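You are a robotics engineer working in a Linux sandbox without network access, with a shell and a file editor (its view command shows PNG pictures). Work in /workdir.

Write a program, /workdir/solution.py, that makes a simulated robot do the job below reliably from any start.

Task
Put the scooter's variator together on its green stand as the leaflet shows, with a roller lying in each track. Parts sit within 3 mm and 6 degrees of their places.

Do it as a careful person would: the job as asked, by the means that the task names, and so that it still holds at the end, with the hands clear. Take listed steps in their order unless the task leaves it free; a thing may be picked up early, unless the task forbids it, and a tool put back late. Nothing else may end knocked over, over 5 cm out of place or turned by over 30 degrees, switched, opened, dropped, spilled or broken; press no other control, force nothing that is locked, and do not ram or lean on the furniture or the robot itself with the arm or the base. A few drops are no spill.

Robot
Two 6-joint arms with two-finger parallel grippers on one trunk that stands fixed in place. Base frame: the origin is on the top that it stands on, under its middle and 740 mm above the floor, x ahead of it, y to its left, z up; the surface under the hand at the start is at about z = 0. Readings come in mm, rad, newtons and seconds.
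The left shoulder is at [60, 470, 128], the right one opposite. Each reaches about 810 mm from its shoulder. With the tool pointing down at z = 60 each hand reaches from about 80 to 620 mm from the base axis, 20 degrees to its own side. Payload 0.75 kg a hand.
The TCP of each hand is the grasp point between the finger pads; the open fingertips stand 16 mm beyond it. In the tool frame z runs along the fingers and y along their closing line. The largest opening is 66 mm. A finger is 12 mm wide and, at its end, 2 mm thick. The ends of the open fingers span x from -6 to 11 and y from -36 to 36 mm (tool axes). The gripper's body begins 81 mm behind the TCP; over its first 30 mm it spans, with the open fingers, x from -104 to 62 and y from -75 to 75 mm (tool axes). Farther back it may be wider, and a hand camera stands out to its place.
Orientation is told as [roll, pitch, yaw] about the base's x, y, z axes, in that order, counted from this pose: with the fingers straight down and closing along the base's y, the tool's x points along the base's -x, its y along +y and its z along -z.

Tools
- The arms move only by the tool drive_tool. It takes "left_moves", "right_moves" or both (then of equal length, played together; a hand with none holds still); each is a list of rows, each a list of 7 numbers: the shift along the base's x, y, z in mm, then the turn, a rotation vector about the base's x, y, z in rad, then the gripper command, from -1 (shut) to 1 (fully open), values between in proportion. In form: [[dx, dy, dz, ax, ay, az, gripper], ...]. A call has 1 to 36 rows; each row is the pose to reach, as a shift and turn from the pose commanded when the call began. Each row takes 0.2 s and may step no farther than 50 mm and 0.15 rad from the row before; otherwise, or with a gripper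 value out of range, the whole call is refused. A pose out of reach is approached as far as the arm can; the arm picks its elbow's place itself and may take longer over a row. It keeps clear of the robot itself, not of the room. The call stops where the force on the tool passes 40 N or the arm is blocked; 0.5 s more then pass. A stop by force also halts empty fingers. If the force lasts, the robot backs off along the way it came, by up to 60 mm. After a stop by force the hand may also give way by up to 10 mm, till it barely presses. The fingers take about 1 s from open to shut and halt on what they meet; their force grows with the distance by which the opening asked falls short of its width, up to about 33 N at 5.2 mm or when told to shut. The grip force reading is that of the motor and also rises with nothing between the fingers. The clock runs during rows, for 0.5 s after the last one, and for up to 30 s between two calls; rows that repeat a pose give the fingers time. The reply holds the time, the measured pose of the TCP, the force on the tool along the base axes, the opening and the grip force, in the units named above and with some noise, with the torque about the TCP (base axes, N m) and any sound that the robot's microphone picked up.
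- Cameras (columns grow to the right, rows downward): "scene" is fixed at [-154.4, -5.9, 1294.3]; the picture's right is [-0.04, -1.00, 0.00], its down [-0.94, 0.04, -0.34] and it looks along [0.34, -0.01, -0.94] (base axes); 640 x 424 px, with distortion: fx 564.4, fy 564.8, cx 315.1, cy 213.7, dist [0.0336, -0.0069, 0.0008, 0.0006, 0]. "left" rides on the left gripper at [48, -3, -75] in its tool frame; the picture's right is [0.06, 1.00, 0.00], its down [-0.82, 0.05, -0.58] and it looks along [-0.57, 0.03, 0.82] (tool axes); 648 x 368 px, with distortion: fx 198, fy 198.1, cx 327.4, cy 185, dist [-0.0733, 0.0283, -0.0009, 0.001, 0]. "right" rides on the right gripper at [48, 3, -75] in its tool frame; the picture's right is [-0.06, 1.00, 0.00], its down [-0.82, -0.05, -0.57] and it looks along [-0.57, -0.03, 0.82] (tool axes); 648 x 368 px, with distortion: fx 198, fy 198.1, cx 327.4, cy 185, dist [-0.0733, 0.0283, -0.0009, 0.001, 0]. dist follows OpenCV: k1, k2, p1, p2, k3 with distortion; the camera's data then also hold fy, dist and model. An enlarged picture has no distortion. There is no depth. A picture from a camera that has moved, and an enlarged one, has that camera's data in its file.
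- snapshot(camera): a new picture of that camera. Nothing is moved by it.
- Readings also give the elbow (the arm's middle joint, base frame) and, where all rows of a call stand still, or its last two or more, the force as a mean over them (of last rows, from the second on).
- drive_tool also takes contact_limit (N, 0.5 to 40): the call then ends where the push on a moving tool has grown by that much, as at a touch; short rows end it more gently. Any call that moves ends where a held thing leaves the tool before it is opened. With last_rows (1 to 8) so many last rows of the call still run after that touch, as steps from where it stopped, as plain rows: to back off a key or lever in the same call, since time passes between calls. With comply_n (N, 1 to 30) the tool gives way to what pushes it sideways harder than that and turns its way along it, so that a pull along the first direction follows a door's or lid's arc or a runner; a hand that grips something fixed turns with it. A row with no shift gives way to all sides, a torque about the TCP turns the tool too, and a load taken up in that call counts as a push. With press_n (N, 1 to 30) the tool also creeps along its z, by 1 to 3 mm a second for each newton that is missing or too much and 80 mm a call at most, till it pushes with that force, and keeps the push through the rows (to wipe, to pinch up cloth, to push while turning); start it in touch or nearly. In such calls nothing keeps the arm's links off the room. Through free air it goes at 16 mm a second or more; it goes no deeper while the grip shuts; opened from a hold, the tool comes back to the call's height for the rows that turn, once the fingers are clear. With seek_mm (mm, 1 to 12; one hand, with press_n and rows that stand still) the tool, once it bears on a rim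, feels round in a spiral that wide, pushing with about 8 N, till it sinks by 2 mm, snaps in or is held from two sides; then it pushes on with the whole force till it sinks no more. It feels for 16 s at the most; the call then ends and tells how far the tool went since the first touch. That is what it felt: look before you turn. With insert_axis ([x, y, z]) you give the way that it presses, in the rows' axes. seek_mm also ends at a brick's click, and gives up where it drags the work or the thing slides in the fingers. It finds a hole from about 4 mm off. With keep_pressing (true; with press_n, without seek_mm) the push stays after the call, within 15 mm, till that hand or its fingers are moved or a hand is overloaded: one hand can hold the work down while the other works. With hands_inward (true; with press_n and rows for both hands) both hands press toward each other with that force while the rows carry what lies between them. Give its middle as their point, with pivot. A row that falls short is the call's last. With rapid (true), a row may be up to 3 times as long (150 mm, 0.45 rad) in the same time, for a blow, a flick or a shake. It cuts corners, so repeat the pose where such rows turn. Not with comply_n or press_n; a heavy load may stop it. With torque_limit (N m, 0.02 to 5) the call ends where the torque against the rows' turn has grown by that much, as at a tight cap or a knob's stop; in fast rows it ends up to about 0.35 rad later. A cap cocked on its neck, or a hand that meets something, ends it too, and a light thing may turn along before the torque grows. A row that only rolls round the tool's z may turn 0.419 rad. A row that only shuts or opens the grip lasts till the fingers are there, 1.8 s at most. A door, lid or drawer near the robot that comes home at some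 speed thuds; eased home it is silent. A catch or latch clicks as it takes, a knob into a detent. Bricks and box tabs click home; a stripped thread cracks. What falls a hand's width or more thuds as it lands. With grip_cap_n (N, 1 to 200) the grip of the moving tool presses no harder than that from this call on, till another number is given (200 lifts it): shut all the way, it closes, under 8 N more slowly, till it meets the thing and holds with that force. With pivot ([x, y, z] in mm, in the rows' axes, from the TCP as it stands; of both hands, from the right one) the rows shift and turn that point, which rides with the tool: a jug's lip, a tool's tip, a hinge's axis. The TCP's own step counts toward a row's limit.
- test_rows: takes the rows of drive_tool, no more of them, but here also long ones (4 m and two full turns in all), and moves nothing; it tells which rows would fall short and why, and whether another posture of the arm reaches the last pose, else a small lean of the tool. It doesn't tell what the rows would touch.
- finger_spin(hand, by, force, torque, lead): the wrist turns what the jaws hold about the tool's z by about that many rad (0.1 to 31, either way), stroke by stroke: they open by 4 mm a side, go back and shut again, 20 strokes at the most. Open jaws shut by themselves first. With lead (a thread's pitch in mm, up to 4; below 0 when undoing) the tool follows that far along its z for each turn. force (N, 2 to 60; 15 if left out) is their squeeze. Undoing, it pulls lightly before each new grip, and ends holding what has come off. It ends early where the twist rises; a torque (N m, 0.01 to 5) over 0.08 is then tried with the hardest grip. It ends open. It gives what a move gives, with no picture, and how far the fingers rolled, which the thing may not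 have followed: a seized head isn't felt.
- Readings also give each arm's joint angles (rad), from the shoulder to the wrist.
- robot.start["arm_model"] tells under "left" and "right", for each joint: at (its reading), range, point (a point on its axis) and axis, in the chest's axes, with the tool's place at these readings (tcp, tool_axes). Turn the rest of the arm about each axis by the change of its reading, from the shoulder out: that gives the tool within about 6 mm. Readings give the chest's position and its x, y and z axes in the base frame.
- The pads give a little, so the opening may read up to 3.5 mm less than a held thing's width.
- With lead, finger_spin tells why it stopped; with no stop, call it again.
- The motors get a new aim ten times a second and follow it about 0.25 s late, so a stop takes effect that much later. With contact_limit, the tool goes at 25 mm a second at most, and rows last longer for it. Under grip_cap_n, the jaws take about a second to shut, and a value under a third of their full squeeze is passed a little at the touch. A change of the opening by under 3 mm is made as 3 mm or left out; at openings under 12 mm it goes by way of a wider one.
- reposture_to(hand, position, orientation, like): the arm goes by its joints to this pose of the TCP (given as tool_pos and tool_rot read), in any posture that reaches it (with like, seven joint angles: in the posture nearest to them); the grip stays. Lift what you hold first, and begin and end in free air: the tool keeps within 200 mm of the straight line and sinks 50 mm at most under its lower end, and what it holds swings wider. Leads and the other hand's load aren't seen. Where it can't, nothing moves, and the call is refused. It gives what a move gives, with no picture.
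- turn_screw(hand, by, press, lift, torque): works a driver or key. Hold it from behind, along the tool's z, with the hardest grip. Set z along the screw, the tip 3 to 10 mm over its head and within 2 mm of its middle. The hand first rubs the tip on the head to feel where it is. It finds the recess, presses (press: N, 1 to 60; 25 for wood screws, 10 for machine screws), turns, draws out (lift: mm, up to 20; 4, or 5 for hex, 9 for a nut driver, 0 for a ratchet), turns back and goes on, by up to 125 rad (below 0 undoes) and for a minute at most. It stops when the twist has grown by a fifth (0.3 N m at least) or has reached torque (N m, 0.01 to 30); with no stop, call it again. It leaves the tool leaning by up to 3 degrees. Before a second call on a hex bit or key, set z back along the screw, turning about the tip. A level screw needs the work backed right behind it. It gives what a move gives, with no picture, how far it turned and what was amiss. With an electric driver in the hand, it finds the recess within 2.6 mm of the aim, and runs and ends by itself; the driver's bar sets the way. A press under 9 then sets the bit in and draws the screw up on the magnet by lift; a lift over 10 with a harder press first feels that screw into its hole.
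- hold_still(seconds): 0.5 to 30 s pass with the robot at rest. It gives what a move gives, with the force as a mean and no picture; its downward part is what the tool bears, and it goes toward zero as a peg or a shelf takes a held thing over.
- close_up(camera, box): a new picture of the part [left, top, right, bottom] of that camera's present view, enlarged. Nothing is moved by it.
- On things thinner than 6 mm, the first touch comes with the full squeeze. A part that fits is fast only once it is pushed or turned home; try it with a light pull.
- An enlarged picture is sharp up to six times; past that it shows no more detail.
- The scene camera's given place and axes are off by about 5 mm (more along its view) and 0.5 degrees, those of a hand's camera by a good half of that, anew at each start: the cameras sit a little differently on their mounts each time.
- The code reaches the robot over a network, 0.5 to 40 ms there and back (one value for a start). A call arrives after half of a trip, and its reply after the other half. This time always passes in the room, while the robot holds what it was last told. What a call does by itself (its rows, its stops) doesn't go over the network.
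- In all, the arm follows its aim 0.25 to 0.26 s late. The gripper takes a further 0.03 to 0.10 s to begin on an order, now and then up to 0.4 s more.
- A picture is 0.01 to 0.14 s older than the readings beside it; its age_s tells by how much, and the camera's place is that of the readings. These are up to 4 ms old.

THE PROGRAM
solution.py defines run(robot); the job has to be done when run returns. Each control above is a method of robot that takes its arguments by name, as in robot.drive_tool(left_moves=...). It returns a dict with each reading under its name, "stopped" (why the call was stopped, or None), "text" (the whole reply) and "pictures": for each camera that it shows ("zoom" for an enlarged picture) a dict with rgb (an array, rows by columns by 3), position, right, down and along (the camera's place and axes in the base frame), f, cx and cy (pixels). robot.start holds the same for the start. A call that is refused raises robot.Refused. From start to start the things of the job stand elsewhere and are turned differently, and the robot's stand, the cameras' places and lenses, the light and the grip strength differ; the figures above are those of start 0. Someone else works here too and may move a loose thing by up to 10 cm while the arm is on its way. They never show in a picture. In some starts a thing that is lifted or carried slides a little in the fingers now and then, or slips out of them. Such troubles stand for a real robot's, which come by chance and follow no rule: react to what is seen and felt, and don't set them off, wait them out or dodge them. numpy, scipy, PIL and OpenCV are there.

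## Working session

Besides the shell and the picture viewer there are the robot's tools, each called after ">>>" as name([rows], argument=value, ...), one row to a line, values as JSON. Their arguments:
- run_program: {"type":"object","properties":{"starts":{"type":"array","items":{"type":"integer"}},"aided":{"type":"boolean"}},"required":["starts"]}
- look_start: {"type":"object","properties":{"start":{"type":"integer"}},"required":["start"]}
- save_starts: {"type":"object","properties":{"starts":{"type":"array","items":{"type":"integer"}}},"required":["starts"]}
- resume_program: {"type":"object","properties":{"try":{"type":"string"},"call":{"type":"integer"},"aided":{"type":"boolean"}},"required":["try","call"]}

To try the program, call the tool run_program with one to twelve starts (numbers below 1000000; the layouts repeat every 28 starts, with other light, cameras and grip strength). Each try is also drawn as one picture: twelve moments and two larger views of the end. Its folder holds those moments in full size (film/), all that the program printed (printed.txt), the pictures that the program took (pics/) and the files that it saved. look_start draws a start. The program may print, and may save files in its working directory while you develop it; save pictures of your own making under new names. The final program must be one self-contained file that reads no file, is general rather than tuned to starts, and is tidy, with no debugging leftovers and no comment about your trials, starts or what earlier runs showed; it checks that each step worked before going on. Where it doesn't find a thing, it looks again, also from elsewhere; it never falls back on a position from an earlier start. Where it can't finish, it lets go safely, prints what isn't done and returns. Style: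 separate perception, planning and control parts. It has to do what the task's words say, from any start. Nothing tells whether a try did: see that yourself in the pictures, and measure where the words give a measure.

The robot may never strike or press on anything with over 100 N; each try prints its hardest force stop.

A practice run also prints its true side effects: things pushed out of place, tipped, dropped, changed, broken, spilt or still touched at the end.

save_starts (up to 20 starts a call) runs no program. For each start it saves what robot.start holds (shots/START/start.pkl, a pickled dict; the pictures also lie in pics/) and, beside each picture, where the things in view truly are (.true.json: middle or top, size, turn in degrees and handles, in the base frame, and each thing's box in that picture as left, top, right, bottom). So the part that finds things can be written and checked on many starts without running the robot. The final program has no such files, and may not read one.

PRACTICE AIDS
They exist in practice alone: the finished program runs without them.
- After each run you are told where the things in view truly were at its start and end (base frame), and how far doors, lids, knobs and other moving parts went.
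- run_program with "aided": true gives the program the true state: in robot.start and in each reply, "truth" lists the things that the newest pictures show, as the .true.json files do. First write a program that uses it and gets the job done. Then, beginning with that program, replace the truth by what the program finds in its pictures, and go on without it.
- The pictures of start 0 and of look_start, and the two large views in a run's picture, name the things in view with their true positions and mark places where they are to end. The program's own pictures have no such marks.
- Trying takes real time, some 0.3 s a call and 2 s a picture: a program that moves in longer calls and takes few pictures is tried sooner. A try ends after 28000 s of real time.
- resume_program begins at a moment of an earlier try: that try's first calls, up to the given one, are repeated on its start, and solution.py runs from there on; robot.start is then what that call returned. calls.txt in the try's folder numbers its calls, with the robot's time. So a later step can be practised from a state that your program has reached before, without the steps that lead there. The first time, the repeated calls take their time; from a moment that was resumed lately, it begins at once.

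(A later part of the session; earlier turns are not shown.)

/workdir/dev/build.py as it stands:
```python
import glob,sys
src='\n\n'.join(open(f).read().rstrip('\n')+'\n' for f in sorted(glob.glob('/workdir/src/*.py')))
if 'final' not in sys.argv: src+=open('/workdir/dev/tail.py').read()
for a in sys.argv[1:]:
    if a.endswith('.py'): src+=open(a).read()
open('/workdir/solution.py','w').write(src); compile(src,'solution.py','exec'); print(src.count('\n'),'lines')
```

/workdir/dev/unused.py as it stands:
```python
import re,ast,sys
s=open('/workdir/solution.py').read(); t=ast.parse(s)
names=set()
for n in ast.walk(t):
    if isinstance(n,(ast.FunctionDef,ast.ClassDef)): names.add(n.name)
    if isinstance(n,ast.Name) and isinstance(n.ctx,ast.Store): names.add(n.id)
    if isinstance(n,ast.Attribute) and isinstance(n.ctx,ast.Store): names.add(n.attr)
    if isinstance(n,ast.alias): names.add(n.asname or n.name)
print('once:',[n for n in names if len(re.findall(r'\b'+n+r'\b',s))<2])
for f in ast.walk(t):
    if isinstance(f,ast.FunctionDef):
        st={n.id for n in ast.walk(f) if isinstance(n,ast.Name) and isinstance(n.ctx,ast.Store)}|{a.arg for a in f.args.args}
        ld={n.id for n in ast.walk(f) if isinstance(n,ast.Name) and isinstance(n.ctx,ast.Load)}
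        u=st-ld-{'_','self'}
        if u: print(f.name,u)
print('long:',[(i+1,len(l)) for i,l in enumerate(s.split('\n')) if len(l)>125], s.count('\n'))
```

```bash
cd /workdir && cp -r src backup/src_046 2>/dev/null; ls backup; wc -l src/*.py solution.py; tail -30 /tmp/mc3.txt | cut -c1-200; ls; ls tries 2>/dev/null | tail -5
```

```text
final_023.py
solution_final_042.py
src_023
src_023_ok
src_028
src_032
src_042
src_046
     9 src/0_head.py
   155 src/a_geometry.py
   170 src/b_shapes.py
   211 src/c_vision.py
   279 src/d_finders.py
    79 src/e_chain.py
    71 src/f_calibration.py
    68 src/g_terrain.py
   264 src/h_plans.py
   298 src/i_arm.py
   420 src/j_job.py
  2136 solution.py
  4160 total
1 roller world [-319.  123.    9.] z [ 1. -0.  0.]  FAIL(roller[  6. -57.   9.] up[ 1. -0.  0.])
n 262
backup
dev
pics
runs
shots
solution.py
src
start0
```

```bash
cd /workdir && cat src/0_head.py && cat src/j_job.py
```

```text
"""Puts a scooter variator together on its stand: boss, six rollers, three slide pieces, ramp plate, collar."""
from collections import namedtuple
from functools import cache
from itertools import cycle, islice, product

import cv2
import numpy as np
from scipy.spatial import ConvexHull
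from scipy.spatial.transform import Rotation
# ----------------------------------------------------------------------------------------------
# Control: getting about and looking
# ----------------------------------------------------------------------------------------------

# Looks for the pulley: target in the robot's frame, distance, yaw.
OVERVIEWS = (((300, -130, 0), 360, 0), ((260, -60, 0), 310, 10), ((340, -230, 0), 330, 20), ((300, -130, 0), 300, 90))
# Looks at the pulley: distance, yaw, slant.
SIGHTS = {'right': ((220, 70, 30), (200, 150, 10), (200, -60, 10)), 'left': ((330, -70, 40), (360, -92, 52))}
# Looks into the pulley: distance, yaw, slant.
INSPECTIONS = ((135, 50, 0), (135, 140, 12), (135, -30, 12))
# Looks over the work top: arm, target in the robot's frame, distance, yaw, slant.
OUTLOOKS = ([(0, (280, y, 0), 340, 90, slant) for y, slant in ((-30, 15), (-200, 5), (-370, 0))]
            + [(1, (280, y, 0), 340, -90, slant) for y, slant in ((130, 5), (290, 0))])
FURTHER_OUTLOOKS = [(int(y > 0), (x, y, 0), 280, yaw, slant) for y in (-320, -180, -40, 100, 240, 380)
                    for x, yaw, slant in ((430, 0, 25), (130, -110 * np.sign(y), 20))]


class Scout:
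    """Moves the arms clear of all things, and keeps the scene up to date with what their cameras show."""

    def __init__(self, robot):
        self.robot, self.calibration, self.scene = robot, Calibration(robot.start), Scene()
        self.arms = [Arm(robot, side, self.calibration) for side in SIDES]
        self.busy, self.letdowns, self.pulley_lost, self.searched = None, [], False, False

    def terrain(self, without=None):
        return Terrain(self.calibration.base, self.scene, without)

    def way(self, arm, goal, opening=0.):
        way = route(arm, self.terrain(), arm.hand(), goal, max(opening, arm.width), arm.load())
        if way is None:
            raise Trouble(f'there is no free way for the {arm.side} hand')
        return way

    def use(self, arm):
        """Gets the other arm out of the way."""
        other = self.busy
        if other not in (None, arm) and np.linalg.norm((other.hand() - other.rest())[:3, 3]) > 30:
            other.go(*self.way(other, other.rest(), other.opening))
        self.busy = arm

    def travel(self, arm, goal):
        """Takes the open hand to a pose in free air; tells whether it got there."""
        if arm.joints_for(goal) is None:
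            return False
        self.use(arm)
        try:
            way = self.way(arm, goal, FULL_OPENING if arm.hand()[2, 3] > 95 else 0)
            if not arm.accepts(*way):
                return False
            arm.go(*way)
            if arm.opening < FULL_OPENING:
                arm.grip(FULL_OPENING)
        except Trouble:
            arm.back_off()
            return False
        return True

    def get_bearings(self):
        """Finds the pulley and the fingers, and from those how the arms truly stand; then the parts."""
        right, left = self.arms
        left.jump(left.posture(left.rest()))
        for target, distance, yaw in OVERVIEWS:
            right.jump(right.posture(vantage(right, apply(self.calibration.base, target), distance, yaw, 5)))
            right.settle()
            overview, joints = right.look(), right.q
            if self.take_sighting(right, *self.spot_pulley(right, overview)):
                break
        else:
            raise Trouble('the pulley was not found')
        for arm in self.arms:
            self.calibrate(arm)
            if arm is right:
                overview.pose = right.camera(joints)
                self.scene.leaflet = find_leaflet(overview)
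            self.survey([outlook for outlook in OUTLOOKS if self.arms[outlook[0]] is arm])

    def calibrate(self, arm):
        """Sights the pulley and the fingers from several sides, and from further ones till enough sightings agree."""
        sights, calibration = SIGHTS[arm.side], self.calibration
        wanted = len(sights) + (arm is self.arms[0])
        for distance, yaw, slant in sights + tuple((d + 20, yaw + 12, slant + 6) for d, yaw, slant in sights):
            if calibration.agreeing(arm.side) < wanted and self.travel(arm, vantage(arm, 50 * Z, distance, yaw, slant)):
                view = arm.look(45 * Z, 70)
                self.take_sighting(arm, view, find_pulley(view, np.eye(4)))
                arm.measure_fingers()
        if calibration.agreeing(arm.side) < wanted - 1:
            raise Trouble(f'the {arm.side} camera does not make out the pulley')

    def spot_pulley(self, arm, overview, mesh=PULLEY):
        """A closer view of the green stand that an overview shows, and the pulley's fit in it."""
        stand = find_stand(overview, self.calibration.base)
        view = arm.look(stand + 40 * Z, 100)
        return view, find_pulley(view, pose(point=stand), np.radians(np.arange(0, 360, 10)), mesh)

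    def take_sighting(self, arm, view, fit):
        if is_pulley(fit):
            self.calibration.add(arm.side, arm.q, inv(fit.pose) @ view.pose)
        return is_pulley(fit)

    def follow_pulley(self, arm):
        """Notes where the pulley, which may have been shifted, stands now as seen from the hand."""
        scene, held = self.scene, [part.kind for part in arm.load()]
        view = arm.look(apply(scene.pulley, PULLEY_MIDDLE), max([55] + [2 * RADII[kind] for kind in held]))
        others = scene.bodies()[1:] + [(MESHES[part.kind], arm.hand() @ part.pose) for part in arm.load()]
        maybe_lidded = 'plate' in scene.missing() and 'plate' not in held
        fit = track_pulley(view, scene.pulley, others, [PULLEY] + [LIDDED_PULLEY] * maybe_lidded)
        self.pulley_lost = not is_pulley(fit)
        if self.pulley_lost:
            raise Trouble('the pulley is not where it was')
        scene.pulley = levelled(fit.pose, PULLEY_MIDDLE)

    def seek_pulley(self):
        """Looks from high up for the pulley when it has been moved far."""
        arm, base = self.arms[0], self.calibration.base
        for target, distance, yaw in [(apply(inv(base), self.scene.pulley[:3, 3]), 330, 20), *OVERVIEWS]:
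            if self.travel(arm, vantage(arm, apply(base, target), distance, yaw, 5)):
                _, fit = self.spot_pulley(arm, arm.look(), LIDDED_PULLEY)
                if is_pulley(fit):
                    self.scene.pulley, self.pulley_lost = levelled(fit.pose, PULLEY_MIDDLE), False
                    return
        raise Trouble('the pulley was not found again')

    def doubts(self, point):
        """How often a part was expected here in vain or gave trouble."""
        return sum(np.linalg.norm((point - other)[:2]) < 15 for other in self.letdowns)

    def is_news(self, point):
        """Whether a part could lie here that is not known yet."""
        x, y, _ = apply(inv(self.calibration.base), point)
        known = any(np.linalg.norm((point - part.pose[:3, 3])[:2]) < RADII[part.kind] + 6 for part in self.scene.parts())
        return (x > -110 and abs(y) < 540 and np.hypot(x, y) > 50 and not known and self.doubts(point) < 4
                and not self.scene.on_leaflet(point) and not (self.scene.on_stand(point) and not self.letdowns))

    def scan(self, arm, target, radius, leaning):
        """Takes a closer look at each spot that may be a missing part, lying squarely or also `leaning`."""
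        scene = self.scene
        if scene.leaflet is None:
            scene.leaflet = find_leaflet(arm.look())
        wide = arm.look(target, radius)
        for kind in NEEDED:
            spots = [spot for spot in find_spots(wide, kind, target, 280) if self.is_news(spot)]
            for spot in spots[:NEEDED[kind] + 3]:
                kinds = [k for k in dict.fromkeys((kind, 'boss')) if k in scene.missing()]
                if kinds and self.is_news(spot):
                    view = arm.look(spot, RADII[kind] + 30)
                    part = next(filter(None, (recognise(view, k, spot, scene) for k in kinds)), None)
                    if part is None and 'plate' in kinds and scene.on_stand(spot):
                        part = find_leaning(view, 'plate', view.at_height(spot, 42), scene)
                    elif part is None and kind in kinds and leaning:
                        part = find_leaning(view, kind, view.at_height(spot, 14), scene)
                    if part and self.is_news(part.pose[:3, 3]) and not scene.is_in_line(part, view.pose[:3, 3]):
                        scene.loose.append(part)

    def survey(self, outlooks, leaning=False):
        """Looks for missing parts from one outlook after the other until none is missing."""
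        for index, target, distance, yaw, slant in outlooks:
            arm, target = self.arms[index], apply(self.calibration.base, target)
            if self.scene.missing() and self.travel(arm, vantage(arm, target, distance, yaw, slant, 7)):
                self.scan(arm, target, 0.46 * distance, leaning)

    def search(self):
        """Looks for what is missing, first round the place where something last went wrong and in the pulley."""
        if self.letdowns:
            target = apply(inv(self.calibration.base), self.letdowns[-1]) * [1, 1, 0]
            index = int(target[1] > 0)
            yaw = np.degrees(heading(target - self.arms[index].chain.points[1]))
            self.survey([(index, target, 290, yaw + turn, 20) for turn in (0, 60)])
            self.search_pulley()
        self.survey(OUTLOOKS + FURTHER_OUTLOOKS)
        self.survey(OUTLOOKS + FURTHER_OUTLOOKS, leaning=True)
        self.searched = True

    def look_into_pulley(self, sight):
        """Takes the seating hand to a sight of the pulley (None: where it is); tells whether it got there."""
        arm = self.arms[0]
        there = sight is None or self.travel(arm, vantage(arm, apply(self.scene.pulley, PULLEY_MIDDLE), *sight))
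        if there:
            self.follow_pulley(arm)
        return there

    def search_pulley(self):
        """Looks whether a missing part has fallen into a seat or lies astray in the pulley."""
        arm, scene = self.arms[0], self.scene
        for sight in INSPECTIONS:
            if scene.missing() and self.look_into_pulley(sight):
                for index in scene.vacant():
                    if SEATS[index].kind in scene.missing():
                        self.check_seat(index)
                for kind in scene.missing():
                    fits = [find_stray(arm.look(spot, RADII[kind] + 14), kind, spot, scene)
                            for spot in stray_spots(arm.look(apply(scene.pulley, 62 * Z), 55), kind, scene)]
                    fits = [fit for fit in fits if fit and self.doubts(fit.pose[:3, 3]) < 6]
                    if fits:
                        scene.loose.append(Part(kind, max(fits, key=evidence).pose))

    def check_seat(self, index):
        scene, seat = self.scene, self.scene.seat(index)
        scene.seated.discard(index)
        if is_seated(self.arms[0].look(seat.pose[:3, 3], RADII[seat.kind] + 10), seat, scene.bodies()):
            scene.seated.add(index)

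    def inspect(self, indices, sights):
        """Checks these seats from one sight after the other till all are seen filled."""
        for sight in sights:
            if indices and self.look_into_pulley(sight):
                for index in indices:
                    self.check_seat(index)
                indices = [index for index in indices if index not in self.scene.seated]
        if indices:
            self.letdowns.append(self.scene.pulley[:3, 3])
            raise Trouble(f'a {SEATS[indices[0]].kind} is not seen in its seat')


# ----------------------------------------------------------------------------------------------
# Control: the job, step by step
# ----------------------------------------------------------------------------------------------

# In the pulley the fingertips stay above `lowest_tips` and open by `spare`, clear of its bush, stops and ribs.
# A part has most play if it is aimed `outward` of its seat by so much, as it enters and as it ends.
Fitting = namedtuple('Fitting', 'lowest_tips spare outward')
FITTINGS = {'boss': Fitting(55.7, 4, (0, 0)), 'roller': Fitting(59.3, 2.4, (0.8, 0.8)),
            'slide': Fitting(59.3, 3.5, (-0.7, 0.2)), 'plate': Fitting(66, 5, (0, 0)), 'collar': Fitting(74, 5, (0, 0))}


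class Job(Scout):
    def choose_plan(self, part, seat, approved=None):
        """The best plan that the robot accepts, for the arm of one `approved` before, and the way to its start."""
        terrain = self.terrain()
        planner = Planner(self.arms, self.terrain(part), part, max(self.doubts(part.pose[:3, 3]) - 1, 0))
        plans = (plan for plan in planner.plans(seat) if approved is None or plan.arm is approved.arm)
        for plan in islice(plans, 120):
            arm, hand, load = plan.arm, plan.grasp.hand, [Part(part.kind, inv(plan.grasp.hand) @ part.pose)]
            onward = route(arm, planner.terrain, raised(hand, HOVER + 10), raised(plan.hover, 12), plan.grasp.width, load)
            if onward:
                self.use(arm)
                hover = hover_for(arm, plan.grasp)
                way = route(arm, terrain, arm.hand(), raised(hover, 12), plan.grasp.opening + 8)
                known = approved and is_near(hand, approved.grasp.hand, 3, 0.1)
                if way and (known or arm.accepts(*way, hover, hand)):
                    return plan, way
        self.scene.forget(part)
        raise Trouble(f'there is no way to take a {part.kind}')

    def reach_for(self, part, seat):
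        """Brings a hand over a part and looks at it from there; gives the part as seen and the plan for it."""
        last = None
        for _ in range(6):
            plan, way = self.choose_plan(part, seat, last)
            arm, hover, middle = plan.arm, hover_for(plan.arm, plan.grasp), part.pose[:3, 3]
            if last and is_near(arm.hand(), hover, 12, 0.3):
                return part, plan
            arm.opening = plan.grasp.opening + 8
            arm.come_down(*way[:-1], hover)
            self.scene.forget(part)
            seen = find_again(arm.look(middle, RADII[part.kind] + 12), part, self.scene)
            if seen is None:
                raise Trouble(f'a {part.kind} is not where it was')
            part, last = seen, plan
            self.scene.loose.append(part)
        raise Trouble(f'a {part.kind} looks different each time')

    def pick(self, arm, part, grasp):
        arm.opening = grasp.opening
        arm.align(hover_for(arm, grasp), TIPS, 0.9)
        arm.touch_down(grasp.hand)
        if arm.height_over(grasp.hand, TIPS) > 3.5:
            raise Trouble(f'the fingers do not get round a {part.kind}')
        if np.linalg.norm(arm.miss(grasp.hand, TIPS, arm.q)[:2]) > 1.5:
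            arm.trim(grasp.hand, TIPS, arm.q)
        arm.grip(0)
        if not -4.5 < arm.width - grasp.width < 2.5:
            arm.grip(grasp.opening)
            raise Trouble(f'the fingers missed a {part.kind}')
        self.scene.forget(part)
        arm.held, arm.grasp = Part(part.kind, inv(grasp.hand) @ part.pose), grasp
        outward = self.scene.out_from_under(part) + off_mast(arm, grasp.hand)[:2]
        if outward.any():
            arm.go(shift(*outward, 4) @ arm.hand(), slow=100)
        arm.lift(HOVER + 10)

    def carry(self, arm, hover):
        """Brings the held part to hover somewhere, and looks how it lies in the fingers there."""
        arm.come_down(*self.way(arm, raised(hover, 12))[:-1], hover)
        if not arm.look_at_held():
            raise Trouble(f'a {arm.held.kind} is not in the hand as it should be')

    def put_down(self, arm, release):
        arm.touch_down(raised(release, -0.5))
        self.scene.loose.append(arm.let_go(7))
        arm.lift(HOVER + 15)

    def take_aim(self, arm, index):
        """The hand's pose, turned much as it is, that seats the held part in the pulley as that is seen now."""
        self.follow_pulley(arm)
        return min(seatings(self.scene.seat(index), arm.held.pose),
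                   key=lambda hand: np.linalg.norm(rotvec(inv(hand) @ arm.hand())))

    def push_home(self, arm, seat, release):
        """Feeds the held part in and lowers it as far as the fingers may go; tells whether it got there."""
        lowest_tips, _, outward = FITTINGS[seat.kind]
        entering, ending = (shift(*by * seat.pose[:3, 0]) @ release for by in outward)
        nose = arm.held.pose[:3, 3] + 19 * Z * (seat.kind == 'boss')
        end = max(lowest_tips - release[2, 3], -0.5)
        entered = raised(entering, seat.entry - 6 if seat.entry - 9 > end else end)
        arm.align(raised(entering, seat.entry - 1.5), nose, 0.4, 6)
        arm.dip(entered, nose)
        if not arm.ease_in(entered, nose):
            return False
        if seat.entry - 9 > end:
            arm.lower(raised(ending, end), nose)
            arm.ease_in(raised(ending, end), nose)
        arm.look_at_held(self.scene.bodies())
        return lies_in(seat, arm.hand() @ arm.held.pose, max(end, 0) + 3.5, 9)

    def insert(self, arm, index):
        kind, _, entry = SEATS[index]
        release = self.take_aim(arm, index)
        for _ in range(4):
            arm.come_down(raised(release, entry + 4.5))
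            if not arm.look_at_held():
                raise Trouble(f'the {kind} is not in the hand as it should be')
            release = self.take_aim(arm, index)
            if self.push_home(arm, self.scene.seat(index), release):
                break
            arm.go(raised(arm.hand(), release[2, 3] + entry + 8 - arm.hand()[2, 3]), slow=100)
        else:
            raise Trouble(f'the {kind} does not go in')
        arm.let_go(FITTINGS[kind].spare)
        arm.go(raised(arm.hand(), 16), raised(arm.hand(), 40))
        self.inspect([index], (None, *INSPECTIONS))

    def advance(self, index):
        """Seats a part, or else turns one, brings it nearer or takes a stray one out of the pulley."""
        if self.pulley_lost:
            self.seek_pulley()
        if not self.searched or all(part.kind != SEATS[index].kind for part in self.scene.loose):
            self.search()
        if index in self.scene.seated:
            return
        seat = self.scene.seat(index)
        candidates = self.scene.strays() or [part for part in self.scene.loose if part.kind == seat.kind]
        if not candidates:
            self.letdowns = self.letdowns[-1:] or [self.scene.pulley[:3, 3]]
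            raise Trouble(f'no loose {seat.kind} is in sight')
        part = min(candidates, key=lambda part: 100 * self.doubts(part.pose[:3, 3])
                   + np.linalg.norm((part.pose[:3, 3] - self.arms[0].shoulder())[:2]))
        where = part.pose[:3, 3]
        self.letdowns.append(where)
        part, plan = self.reach_for(part, seat)
        self.pick(plan.arm, part, plan.grasp)
        self.letdowns = [point for point in self.letdowns if np.linalg.norm((point - where)[:2]) > 15]
        arm = plan.arm
        self.carry(arm, plan.hover)
        if plan.spot is None:
            self.insert(arm, index)
        else:
            self.put_down(arm, resting(*arm.held, arm.hand()[:3, :3], plan.spot))

    def recover(self):
        """Gets the busy hand empty and into free air."""
        arm, self.searched = self.busy, False
        where = arm.hand()[:3, 3]
        arm.back_off()
        for part in self.scene.strays():
            self.scene.forget(part)
        if arm.held and arm.width < 5:
            self.letdowns.append(where)
            arm.held = None
        if arm.held:
            planner = Planner(self.arms, self.terrain(), Part(arm.held.kind, arm.hand() @ arm.held.pose))
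            spots = planner.free_spots(arm, True) + planner.free_spots(arm, False)
            ends = (planner.set_down(arm, arm.held.pose, arm.grasp.lean, arm.grasp.opening, spots, drop)
                    for drop in (0, 3, 8))
            release, _ = next(filter(None, ends), (None, None))
            if release is None:
                raise Trouble(f'there is no place to set the {arm.held.kind} down')
            arm.come_down(*self.way(arm, raised(release, 22))[:-1], raised(release, 10))
            self.put_down(arm, release)

    def attempt(self, step, *arguments):
        """Runs a step; tells whether it worked."""
        try:
            step(*arguments)
        except (Trouble, self.robot.Refused) as trouble:
            print('Setback:', trouble)
            return False
        return True

    def assemble(self):
        """Fills the seats in the leaflet's order, and looks over all that the plate will hide before it goes on."""
        setbacks, inspected = [0] * len(SEATS), False
        for _ in range(90):
            index = min(self.scene.vacant(), default=None)
            if index is None or setbacks[index] > 8:
                return
            if SEATS[index].kind == 'plate' and not inspected and not self.pulley_lost:
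                worked = inspected = self.attempt(self.inspect, range(index), INSPECTIONS)
            else:
                worked = self.attempt(self.advance, index)
            setbacks[index] += not worked
            if not worked and not any(self.attempt(self.recover) for _ in range(3)):
                return

    def withdraw(self):
        """Lets go, low over whatever is beneath, of a part that is still held, and takes the hand away."""
        arm = self.busy
        if arm and arm.held:
            points = apply(arm.hand() @ arm.held.pose, MESHES[arm.held.kind].vertices)
            self.put_down(arm, raised(arm.hand(), -self.terrain().headroom(points, 2).min()))
        self.use(None)


def run(robot):
    job = Job(robot)
    if any(job.attempt(job.get_bearings) for _ in range(3)):
        job.assemble()
    job.attempt(job.withdraw)
    undone = [SEATS[index].kind for index in job.scene.vacant()]
    print('Not done; still to be fitted: ' + ', '.join(undone) if undone else 'The variator is put together.')
```

```bash
cd /workdir && python dev/build.py final && python dev/unused.py; wc -l solution.py; sed -n 1,560p solution.py
```

```text
2044 lines
once: ['run']
long: [] 2044
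2044 solution.py
"""Puts a scooter variator together on its stand: boss, six rollers, three slide pieces, ramp plate, collar."""
from collections import namedtuple
from functools import cache
from itertools import cycle, islice, product

import cv2
import numpy as np
from scipy.spatial import ConvexHull
from scipy.spatial.transform import Rotation


# ----------------------------------------------------------------------------------------------
# Geometry: poses (4 x 4, mm) and triangle meshes
# ----------------------------------------------------------------------------------------------

X, Y, Z = np.eye(3)


def rot(vector):
    return cv2.Rodrigues(np.array(vector, float))[0]


def rot_z(angle):
    return rot(Z * angle)


def rotvec(matrix):
    return Rotation.from_matrix(matrix[:3, :3]).as_rotvec()


def pose(matrix=np.eye(3), point=(0, 0, 0)):
    result = np.eye(4)
    result[:3, :3], result[:3, 3] = matrix, point
    return result


def shift(x=0., y=0., z=0.):
    return pose(point=(x, y, z))


def inv(a):
    return pose(a[:3, :3].T, -a[:3, :3].T @ a[:3, 3])


def apply(a, points):
    return np.asarray(points, float) @ a[:3, :3].T + a[:3, 3]


def step_pose(step):
    """The pose of a turn (first three numbers) and a shift (last three)."""
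    return pose(rot(step[:3]), step[3:6])


def pose_step(a):
    return np.r_[rotvec(a), a[:3, 3]]


def is_near(a, b, distance, angle):
    step = pose_step(inv(a) @ b)
    return np.linalg.norm(step[3:]) < distance and np.linalg.norm(step[:3]) < angle


def turned(a, matrix):
    """The pose turned about its own origin, by a turn given in the outer axes."""
    return pose(matrix @ a[:3, :3], a[:3, 3])


def levelled(a, point):
    """The upright pose that keeps this pose's heading and the place of one of its points."""
    matrix = rot_z(heading(a[:, 0]))
    return pose(matrix, apply(a, point) - matrix @ point)


def unit(v):
    return v / np.maximum(np.linalg.norm(v, axis=-1, keepdims=True), 1e-12)


def swing(a, b):
    """The shortest turn that takes direction a to direction b."""
    axis = np.cross(a, b)
    return rot(unit(axis) * np.arctan2(np.linalg.norm(axis), np.dot(a, b)))


def angle_between(a, b):
    return np.arctan2(np.linalg.norm(np.cross(a, b)), np.dot(a, b))


def heading(v):
    return np.arctan2(v[1], v[0])


def wrap(angle):
    return (angle + np.pi) % (2 * np.pi) - np.pi


def orthonormal(matrix):
    u, _, vt = np.linalg.svd(matrix)
    return u @ vt


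class Mesh:
    """Triangles and the edges between them; `seam` tells edges where solids merge unseen."""

    def __init__(self, solids, seam=None):
        starts = np.cumsum([0] + [len(v) for v, _ in solids])
        self.vertices = np.vstack([v for v, _ in solids]).astype(float)
        self.faces = np.vstack([f + s for (_, f), s in zip(solids, starts)])
        a, b, c = self.vertices[self.faces].transpose(1, 0, 2)
        self.normals = unit(np.cross(b - a, c - a))
        sides = {}
        for k, (p, q, r) in enumerate(self.faces.tolist()):
            for i, j in ((p, q), (q, r), (r, p)):
                sides.setdefault((min(i, j), max(i, j)), []).append(k)
        shared = {e: f for e, f in sides.items() if len(f) == 2}
        edges, pairs = np.array(list(shared)), np.array(list(shared.values()))
        bend = np.einsum('ij,ij->i', *self.normals[pairs.T])
        keep = bend < 0.9999
        if seam:
            keep &= ~seam(self.vertices[edges].mean(1))
        self.edges, self.pairs, self.sharp = edges[keep], pairs[keep], bend[keep] < 0.94
        self.radius = np.linalg.norm(self.vertices, axis=1).max()


def lathe(profile, n=48, arc=None):
    """Turns an anticlockwise (radius, height) outline about z; arc(radius) may limit the sweep."""
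    columns = n + 1 if arc else n
    vertices, faces = [], []
    for i, (r, z) in enumerate(profile):
        angles = np.linspace(*(arc(r) if arc else (0, 2 * np.pi)), n + 1)[:columns]
        vertices += [[r * np.cos(a), r * np.sin(a), z] for a in angles]
        j = (i + 1) % len(profile)
        for k in range(n):
            m = (k + 1) % columns
            if r > 0:
                faces.append([i * columns + k, i * columns + m, j * columns + m])
            if profile[j][0] > 0:
                faces.append([i * columns + k, j * columns + m, j * columns + k])
    if arc:
        for i in range(1, len(profile) - 1):
            faces += [[0, i * columns, (i + 1) * columns], [n, (i + 1) * columns + n, i * columns + n]]
    return np.array(vertices), np.array(faces)


def tube(outer, inner, length, outer_bevel, inner_bevel):
    h, a, b = length / 2, outer_bevel, inner_bevel
    return lathe([(inner + b, -h), (outer - a, -h), (outer, a - h), (outer, h - a),
                  (outer - a, h), (inner + b, h), (inner, h - b), (inner, b - h)], 40)


def convex(points, turn=0.):
    points = np.array(points, float)
    hull = ConvexHull(points)
    faces = hull.simplices.copy()
    a, b, c = points[faces].transpose(1, 0, 2)
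    flipped = np.einsum('ij,ij->i', np.cross(b - a, c - a), hull.equations[:, :3]) < 0
    faces[flipped] = faces[flipped, ::-1]
    return points @ rot_z(turn).T, faces


def block(xs, ys, zs, bevel=0., turn=0.):
    """A box whose top edges may be bevelled."""
    points = [[x, y, z] for x in xs for y in ys for z in (zs[0], zs[1] - bevel)]
    if bevel:
        points += [[x, y, zs[1]] for x in (xs[0] + bevel, xs[1] - bevel)
                   for y in (ys[0] + bevel, ys[1] - bevel)]
    return convex(points, turn)


# ----------------------------------------------------------------------------------------------
# Shapes of the things. The pulley's frame lies on the table under its shaft, x away from the label.
# ----------------------------------------------------------------------------------------------

BOARD_TOP = 9.2
TRACK_ANGLES = np.radians(np.arange(0, 360, 60))
RIB_ANGLES = np.radians([30, 150, 270])
SHAFT_TOP, RIB_TOP, WEDGE_TOP, TRACK_FLOOR, FLANGE_RADIUS = 84.2, 73.3, 54.2, 45.2, 51.02
PULLEY_MIDDLE = 60 * Z
LEAFLET_WIDTH, LEAFLET_SLOPE = 420., 1.75


def pulley_solids():
    solids = [block((-69.6, 69.6), (-74.6, 74.6), (BOARD_TOP, 19.1)),
              block((-66.6, -55.55), (-35, 35), (18, 19.25)),
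              lathe([(20, 28), (FLANGE_RADIUS, 38.75), (FLANGE_RADIUS, 42.25), (47, 45.3), (47, 64.65), (46.4, 65.25),
                     (44.75, 65.25), (43.75, 64.25), (43.75, 37), (20, 37)]),
              lathe([(10.77, 30), (15, 30), (15, 54.25), (14, 55.25), (11.77, 55.25), (10.77, 54.25)], 32),
              lathe([(0, 19), (7, 19), (7, SHAFT_TOP - 1.5), (5.5, SHAFT_TOP), (0, SHAFT_TOP)], 32)]
    for angle in RIB_ANGLES:
        solids.append(block((34, 46), (-2, 2), (53, RIB_TOP), 1.4, angle))
        solids.append(block((24, 28.8), (-3.5, 3.5), (53, 58.25), 1.2, angle))
    for angle in TRACK_ANGLES:
        wedge = [[44.2, 0, 37], [44.2, 0, WEDGE_TOP]]
        for tip, z in ((14.75, 37), (14.75, WEDGE_TOP - 1.2), (17.15, WEDGE_TOP)):
            wedge += [[tip, 0, z]] + [[40.6, s * (40.6 - tip) * np.tan(np.pi / 6), z] for s in (-1, 1)]
        solids.append(convex(wedge, angle + np.pi / 6))
        floor = ((27.1, 36), (27.1, TRACK_FLOOR), (44.2, 53.25), (44.2, 36))
        solids.append(convex([[x, y, z] for y in (-7.36, 7.36) for x, z in floor], angle))
        solids.append(block((11, 27.1), (-7.36, 7.36), (36, TRACK_FLOOR), 0, angle))
    return solids


def lidded_pulley_mesh():
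    """The pulley with only the edges that stay in sight when the plate lies in it or on it."""
    def seam(p):
        return (np.hypot(p[:, 0], p[:, 1]) < 44.6) & (p[:, 2] < 80.1)
    return Mesh(pulley_solids() + [lathe([(0, 60), (44.5, 60), (44.5, 80), (0, 80)])], seam)


def slide_mesh():
    """A U that opens along +x, with bevels on top."""
    back = block((-6.05, -1.8), (-5.55, 5.55), (-7.4, 7.4), 1.2)
    legs = [block((-3.1, 6.05), ys, (-7.4, 7.4), 1.2) for ys in ((-5.55, -2.35), (2.35, 5.55))]

    def seam(p):
        return (np.abs(p[:, 0] + 2.45) < 0.7) & (np.abs(p[:, 1]) > 2) & (p[:, 2] < 6.5)
    return Mesh([back, *legs], seam)


def plate_mesh():
    """The origin lies in the underside; the notches are at the ribs' angles."""
    def sweep(start):
        return lambda r: (start + np.arcsin(6.35 / r), start + 2 * np.pi / 3 - np.arcsin(6.35 / r))

    def seam(p):
        from_notch = np.abs(wrap(3 * (np.arctan2(p[:, 1], p[:, 0]) - RIB_ANGLES[0]))) / 3
        return (np.abs(np.hypot(p[:, 0], p[:, 1]) - 28) < 0.5) & (from_notch > 0.22)
    disc = lathe([(7.3, 0), (28.2, 0), (28.2, 2.45), (11.45, 2.45), (11.45, 10.1), (11.05, 10.5), (7.3, 10.5)])
    wings = [lathe([(27.9, 0), (42.5, 0), (42.5, 2.45), (27.9, 2.45)], 16, sweep(a)) for a in RIB_ANGLES]
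    return Mesh([disc, *wings], seam)


def finger_mesh(opening):
    """Both fingers in the hand's frame: the tool's axes, with the origin midway between the tips."""
    def section(side, back):
        return [[x, side * (opening / 2 + y), -back] for x in (-5 - 0.367 * back, 5 + 0.226 * back)
                for y in (-0.14 + 0.103 * back, 1.5 + 0.366 * back)]
    return Mesh([convex(section(side, 0) + section(side, 60)) for side in (-1, 1)])


PULLEY, LIDDED_PULLEY = Mesh(pulley_solids()), lidded_pulley_mesh()
MESHES = {'boss': Mesh([tube(10.5, 7.25, 38, 0.8, 0.8)]),
          'roller': Mesh([tube(9, 6.3, 14, 0.7, 0.01), tube(6.3, 3.3, 14, 0.01, 0.01)]),
          'slide': slide_mesh(),
          'plate': plate_mesh(),
          'collar': Mesh([tube(12.5, 7.25, 8, 0.4, 0.8)])}
NEEDED = {'plate': 1, 'roller': 6, 'collar': 1, 'slide': 3, 'boss': 1}
RADII = {'plate': 43, 'roller': 11, 'collar': 13, 'slide': 9, 'boss': 20}
RAILS = Mesh([block((-120, 150), (side * 299, side * 311), (0, 29)) for side in (-1, 1)]
             + [block((x - 7, x + 7), (y - 9, y + 9), (0, BOARD_TOP + 2)) for x in (-75, -10) for y in (135, 195, 255)])

# How each part can lie: its turn, the height of its origin, and the range of yaws that look different.
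ON_SIDE = rot(Y * np.pi / 2)
RESTS = {'boss': [(np.eye(3), 19, 1), (ON_SIDE, 10.5, 180)],
         'roller': [(np.eye(3), 7, 1), (ON_SIDE, 9, 180)],
         'collar': [(np.eye(3), 4, 1), (ON_SIDE, 12.5, 180)],
         'plate': [(np.eye(3), 7.8, 120), (np.eye(3), 0, 120)],
         'slide': [(np.eye(3), 7.4, 360), (ON_SIDE, 6.05, 180), (ON_SIDE.T, 6.05, 180), (rot(X * np.pi / 2), 5.55, 360)]}
UPSIDE_DOWN = pose(rot(X * np.pi))
# The turns about their own z in which the parts fit that are not round.
SPINS = {'slide': [0], 'plate': np.radians([0, 120, 240])}

Part = namedtuple('Part', 'kind pose')

# The leaflet's steps, in order. A part first meets the pulley `entry` mm above its seat.
Seat = namedtuple('Seat', 'kind pose entry')
SEATS = ([Seat('boss', shift(z=44.1), 59.1)]
         + [Seat('roller', pose(rot_z(a)) @ pose(rot(X * np.pi / 2), (24.7, 0, WEDGE_TOP)), 9) for a in TRACK_ANGLES]
         + [Seat('slide', pose(rot_z(a)) @ shift(35.3, 0, 61.6), 19.1) for a in RIB_ANGLES]
         + [Seat('plate', shift(z=63.2), 21), Seat('collar', shift(z=77.7), 10.5)])


def within(points, xs, ys, margin=0.):
    x, y = np.moveaxis(np.asarray(points)[..., :2], -1, 0)
    return (xs[0] - margin < x) & (x < xs[1] + margin) & (ys[0] - margin < y) & (y < ys[1] + margin)


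def on_board(points, margin=0.):
    return within(points, (-120, 150), (-310, 310), margin)


def on_pulley(point):
    """Whether the middle of a part at rest lies too high for the work top and the stand."""
    return point[2] > 40


class Scene:
    """What is known to be where. All poses are in the frame that the pulley had when it was first seen."""

    def __init__(self):
        self.pulley, self.leaflet, self.loose, self.seated = np.eye(4), None, [], set()

    def seat(self, index):
        return SEATS[index]._replace(pose=self.pulley @ SEATS[index].pose)

    def vacant(self):
        return [index for index in range(len(SEATS)) if index not in self.seated]

    def strays(self):
        return [part for part in self.loose if on_pulley(part.pose[:3, 3])]

    def parts(self):
        return self.loose + [Part(*self.seat(index)[:2]) for index in self.seated]

    def bodies(self, without=None):
        return [(PULLEY, self.pulley)] + [(MESHES[part.kind], part.pose) for part in self.parts() if part is not without]

    def missing(self):
        return [kind for kind, count in NEEDED.items() if sum(part.kind == kind for part in self.parts()) < count]

    def forget(self, part):
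        self.loose = [other for other in self.loose if other is not part]

    def is_in_line(self, part, eye):
        """Whether, seen from here, the part lies where a known one of its kind does."""
        ray = unit(part.pose[:3, 3] - eye)
        return any(other.kind == part.kind and np.linalg.norm(np.cross(ray, other.pose[:3, 3] - eye)) < 7
                   for other in self.parts())

    def on_stand(self, point, margin=0.):
        return within(apply(inv(self.pulley), point), (-70, 70), (-75, 75), margin)

    def out_from_under(self, part):
        """The shift that takes a part on the stand out from under the pulley's flange."""
        points = apply(inv(self.pulley) @ part.pose, MESHES[part.kind].vertices)
        depth = max(FLANGE_RADIUS - np.hypot(*points[:, :2].T).min(), 0) * (not on_pulley(part.pose[:3, 3]))
        return depth * 1.2 * unit((part.pose - self.pulley)[:2, 3])

    def on_leaflet(self, point):
        foot = shift(205) if self.leaflet is None else self.leaflet
        return within(apply(inv(foot), point), (-4, 400), (-LEAFLET_WIDTH / 2, LEAFLET_WIDTH / 2))

    def floors_near(self, point, margin):
        """The heights of the surfaces that lie within `margin` of a point."""
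        radius = np.linalg.norm((point - self.pulley[:3, 3])[:2])
        surfaces = {0.: not on_board(point, 7 - margin),
                    BOARD_TOP: on_board(point, margin) and not self.on_stand(point, -margin),
                    19.1: self.on_stand(point, margin) and radius > 50 - margin}
        return [height for height, there in surfaces.items() if there]


# ----------------------------------------------------------------------------------------------
# Perception: fitting a known shape to the edges in a picture
# ----------------------------------------------------------------------------------------------

class View:
    """A picture with its lens, the camera's `pose`, and the `covers` (camera frame) that hide things."""

    def __init__(self, picture):
        self.rgb = np.asarray(picture['rgb'])
        self.f = np.array([picture['f'], picture.get('fy', picture['f'])], float)
        self.centre = np.array([picture['cx'], picture['cy']], float)
        self.dist = np.array(picture.get('dist', np.zeros(5)), float)
        axes = np.array([picture[k] for k in ('right', 'down', 'along')]).T
        self.pose = pose(orthonormal(axes), picture['position'])
        self.size = np.array(self.rgb.shape[1::-1])
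        self.smooth = cv2.GaussianBlur(np.sqrt(self.rgb.astype(np.float32) + 8) * 16, (0, 0), 0.8)
        self.maps, self.covers = {}, []

    def project(self, points):
        points = np.asarray(points, float)
        x, y = np.moveaxis(points[..., :2] / np.maximum(points[..., 2:], 1e-3), -1, 0)
        k1, k2, p1, p2, _ = self.dist
        r2 = x * x + y * y
        gain = 1 + k1 * r2 + k2 * r2 * r2
        return np.stack([x * gain + 2 * p1 * x * y + p2 * (r2 + 2 * x * x),
                         y * gain + p1 * (r2 + 2 * y * y) + 2 * p2 * x * y], -1) * self.f + self.centre

    def rays(self, pixels):
        matrix = np.array([[self.f[0], 0, self.centre[0]], [0, self.f[1], self.centre[1]], [0, 0, 1]])
        flat = cv2.undistortPoints(np.array(pixels, float).reshape(-1, 1, 2), matrix, self.dist)[:, 0]
        return unit(np.c_[flat, np.ones(len(flat))])

    def pixels_of(self, points):
        return self.project(apply(inv(self.pose), points))

    def at_height(self, point, height):
        """The point at this height that is seen in line with another."""
        eye = self.pose[:3, 3]
        return eye + (point - eye) * (height - eye[2]) / (point[2] - eye[2])

    def covers_with(self, bodies):
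        return self.covers + [(mesh, inv(self.pose) @ place) for mesh, place in bodies]

    def inside(self, pixels, margin=3):
        return np.all((pixels >= margin) & (pixels <= self.size - 1 - margin), axis=-1)

    def sample(self, pixels, image=None):
        grid = np.asarray(pixels, np.float32)
        flat = grid.reshape(len(grid), -1, 2)
        image = self.smooth if image is None else image
        values = cv2.remap(image, flat, None, cv2.INTER_LINEAR, borderMode=cv2.BORDER_REPLICATE)
        return values.reshape(grid.shape[:-1] + image.shape[2:])

    def direction_maps(self, step):
        """How clearly an edge of each of eight directions runs near each cell of a coarser grid."""
        if step not in self.maps:
            dx, dy = (cv2.Sobel(self.smooth, cv2.CV_32F, *d) / 8 for d in ((1, 0), (0, 1)))
            xx, yy, xy = (dx * dx).sum(2), (dy * dy).sum(2), (dx * dy).sum(2)
            strength = np.clip((np.sqrt(xx + yy) - 1.2) / 5, 0, 1)
            norm = np.hypot(xx - yy, 2 * xy) + 1e-6
            self.maps[step] = []
            for angle in np.arange(8) * np.pi / 4:
                agreement = np.maximum(((xx - yy) * np.cos(angle) + 2 * xy * np.sin(angle)) / norm, 0) ** 2
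                spread = cv2.dilate((strength * agreement).astype(np.float32), np.ones((step | 1,) * 2, np.uint8))
                self.maps[step].append(cv2.GaussianBlur(spread, (0, 0), step / 2)[::step, ::step])
        return self.maps[step]


def hidden(points, bodies, slack=0.35):
    """Which points (camera frame) lie behind any of the (mesh, pose) bodies."""
    result = np.zeros(len(points), bool)
    distance = np.linalg.norm(points, axis=1)
    rays = points / distance[:, None]
    for mesh, place in bodies:
        along = rays @ place[:3, 3]
        near = np.nonzero(~result & (place[:3, 3] @ place[:3, 3] - along ** 2 < mesh.radius ** 2))[0]
        if not len(near):
            continue
        a, b, c = apply(place, mesh.vertices)[mesh.faces].transpose(1, 0, 2)
        normals = mesh.normals @ place[:3, :3].T
        offset = np.einsum('ij,ij->i', normals, a)
        a, b, c, normals, offset = (v[offset < 0] for v in (a, b, c, normals, offset))
        within = np.ones((len(near), len(a)), bool)
        for p, q in ((a, b), (b, c), (c, a)):
            within &= rays[near].astype(np.float32) @ unit(np.cross(p, q)).T.astype(np.float32) <= 1e-6
        i, j = np.nonzero(within)
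        i = near[i]
        depth = offset[j] / np.minimum(np.einsum('ij,ij->i', rays[i], normals[j]), -1e-9)
        result[i[(depth > 0) & (depth < distance[i] - slack)]] = True
    return result


def edge_samples(view, mesh, place, covers=(), count=400, outline_only=False):
    """Points on the mesh's visible edges and the edges' directions there, in the mesh's frame."""
    vertices = apply(place, mesh.vertices)
    facing = np.einsum('ij,ij->i', mesh.normals @ place[:3, :3].T, vertices[mesh.faces[:, 0]]) < 0
    first, second = facing[mesh.pairs.T]
    wanted = (first != second) | (mesh.sharp & first & (not outline_only))
    edges = mesh.edges[wanted & np.all(vertices[mesh.edges, 2] > 5, axis=1)]
    lengths = np.linalg.norm(np.diff(unit(vertices[edges]), axis=1)[:, 0], axis=1) * view.f[0]
    total = np.cumsum(lengths)
    if not len(total):
        return np.zeros((0, 3)), np.zeros((0, 3))
    marks = np.arange(1, total[-1], max(2., total[-1] / (3 * count)))
    k = np.searchsorted(total, marks)
    a, b = mesh.vertices[edges[k].T]
    points = b + (a - b) * ((total[k] - marks) / np.maximum(lengths[k], 1e-9))[:, None]
    seen = apply(place, points)
    keep = np.nonzero(view.inside(view.project(seen)))[0]
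    keep = keep[~hidden(seen[keep], [*covers, (mesh, place)])]
    return points[keep], unit(b - a)[keep]


def image_normals(view, place, points, tangents):
    pixels = view.project(apply(place, points))
    along = unit(view.project(apply(place, points + 0.05 * tangents)) - pixels)
    return pixels, along[:, ::-1] * [1, -1]


def nearest_edges(view, pixels, normals, reach, full=8.):
    """For each sample the offset along its normal to the likeliest edge, and that edge's weight."""
    line = pixels[:, None] + np.arange(-reach - 2, reach + 3)[:, None] * normals[:, None]
    along = (normals[:, ::-1] * [1, -1])[:, None]
    colours = sum(view.sample(line + t * along) for t in (-2, 0, 2)) / 3
    change = np.linalg.norm(colours[:, 2:] - colours[:, :-2], axis=2) / 2
    left, middle, right = change[:, :-2], change[:, 1:-1], change[:, 2:]
    peak = (middle > left) & (middle >= right) & (middle > 1.6)
    fraction = 0.5 * (left - right) / np.minimum(left - 2 * middle + right, -1e-6)
    offsets = np.arange(-reach, reach + 1) + np.clip(fraction, -0.5, 0.5)
    weights = np.minimum(middle * peak / full, 1)
    best = np.arange(len(pixels)), np.argmax(weights * np.exp(-2 * (offsets / reach) ** 2), axis=1)
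    return offsets[best], weights[best]


def edge_cells(view, place, samples, step):
    """Where in the direction maps these edge samples lie: column, row and direction."""
    pixels, normals = image_normals(view, place, *samples)
    directions = np.round(np.arctan2(normals[:, 1], normals[:, 0]) * 8 / np.pi) % 8
    return np.c_[np.round(pixels / step), directions].astype(int).tolist()


def discount(view, covers, step):
    """Wipes the edges of known bodies from the direction maps."""
    maps = view.direction_maps(step)
    for mesh, place in covers:
        for x, y, direction in edge_cells(view, place, edge_samples(view, mesh, place, covers, 1200), step):
            for k in (-1, 0, 1):
                maps[(direction + k) % 8][max(y - 1, 0):y + 2, max(x - 1, 0):x + 2] = 0


def search_shift(view, mesh, place, radius, covers=(), step=3, centre=(0, 0, 0), samples=None):
    """Swings the pose about the camera, by up to `radius` pixels, to where its edges fit best."""
    cells = edge_cells(view, place, samples or edge_samples(view, mesh, place, covers, 120), step)
    if len(cells) < 12:
        return place, 0.
    maps, n = view.direction_maps(step), int(radius // step)
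    total = np.zeros((2 * n + 1, 2 * n + 1), np.float32)
    height, width = maps[0].shape
    for x, y, direction in cells:
        x0, x1, y0, y1 = max(x - n, 0), min(x + n + 1, width), max(y - n, 0), min(y + n + 1, height)
        if x0 < x1 and y0 < y1:
            total[y0 - y + n:y1 - y + n, x0 - x + n:x1 - x + n] += maps[direction][y0:y1, x0:x1]
    y, x = np.unravel_index(total.argmax(), total.shape)
    middle = apply(place, centre)
    aim = view.rays([view.project(middle) + np.array([x - n, y - n]) * step])[0]
    return pose(swing(middle, aim)) @ place, float(total.max()) / len(cells)


Fit = namedtuple('Fit', 'pose score count')
# How many pixels away `fit_shape` looks for the edges, round by round.
NARROW, WIDE = (8, 6, 5, 4, 3, 3), (14, 10, 8, 6, 5, 4, 3, 3, 3)


def evidence(fit):
    return (fit.score - 0.35) * np.sqrt(fit.count)


def fit_shape(view, mesh, place, spread, covers=(), reaches=NARROW, expected=None, count=400, outline_only=False):
    """Refines a pose (camera frame) on the picture's edges.

    `spread` is the covariance of the step (turn, shift; own frame) from the `expected` pose.
    The score is the share of the shape's visible edges that the picture confirms.
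    """
    expected = place if expected is None else expected
    prior = np.linalg.inv(spread)
    full = 20. if outline_only else 8.
    for k, reach in enumerate(reaches):
        if k % 3 == 0:
            points, tangents = edge_samples(view, mesh, place, covers, count, outline_only)
            if len(points) < 12:
                return Fit(place, 0., len(points))
        pixels, normals = image_normals(view, place, points, tangents)
        offsets, weights = nearest_edges(view, pixels, normals, reach, full)
        slope = np.stack([np.sum((view.project(apply(place, points + 1e-3 * e)) - pixels) * normals, 1)
                          for e in np.eye(3)], 1) / 1e-3
        jacobian = np.c_[np.cross(points, slope), slope]
        pull = prior @ pose_step(inv(expected) @ place)
        step = np.zeros(6)
        for _ in range(3):
            weighted = jacobian.T * weights / (1 + ((offsets - jacobian @ step) / (0.3 * reach)) ** 2)
            step = np.linalg.solve(weighted @ jacobian + prior, weighted @ offsets - pull)
        place = place @ step_pose(step)
    agreement = np.exp(-0.5 * ((offsets - jacobian @ step) / 0.8) ** 2)
    return Fit(place, float(np.mean(np.minimum(2.5 * weights, 1) * agreement)), len(points))


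def spread_of(turn_degrees, shift_mm, axes=np.eye(3)):
    """A covariance for `fit_shape` from deviations along the given axes (columns, own frame)."""
    sigma = np.r_[np.radians(turn_degrees) * np.ones(3), shift_mm * np.ones(3)]
    both = np.kron(np.eye(2), axes)
    return both @ np.diag(sigma ** 2) @ both.T


# ----------------------------------------------------------------------------------------------
# Perception: finding the fingers, the pulley and the parts. Poses are in the frame of `view.pose`.
# ----------------------------------------------------------------------------------------------

def match(view, mesh, place, spread, search=0., others=(), centre=(0, 0, 0), **options):
    """Fits a shape that is expected at `place`, first looking for it up to `search` mm around."""
    covers = view.covers_with(others)
```

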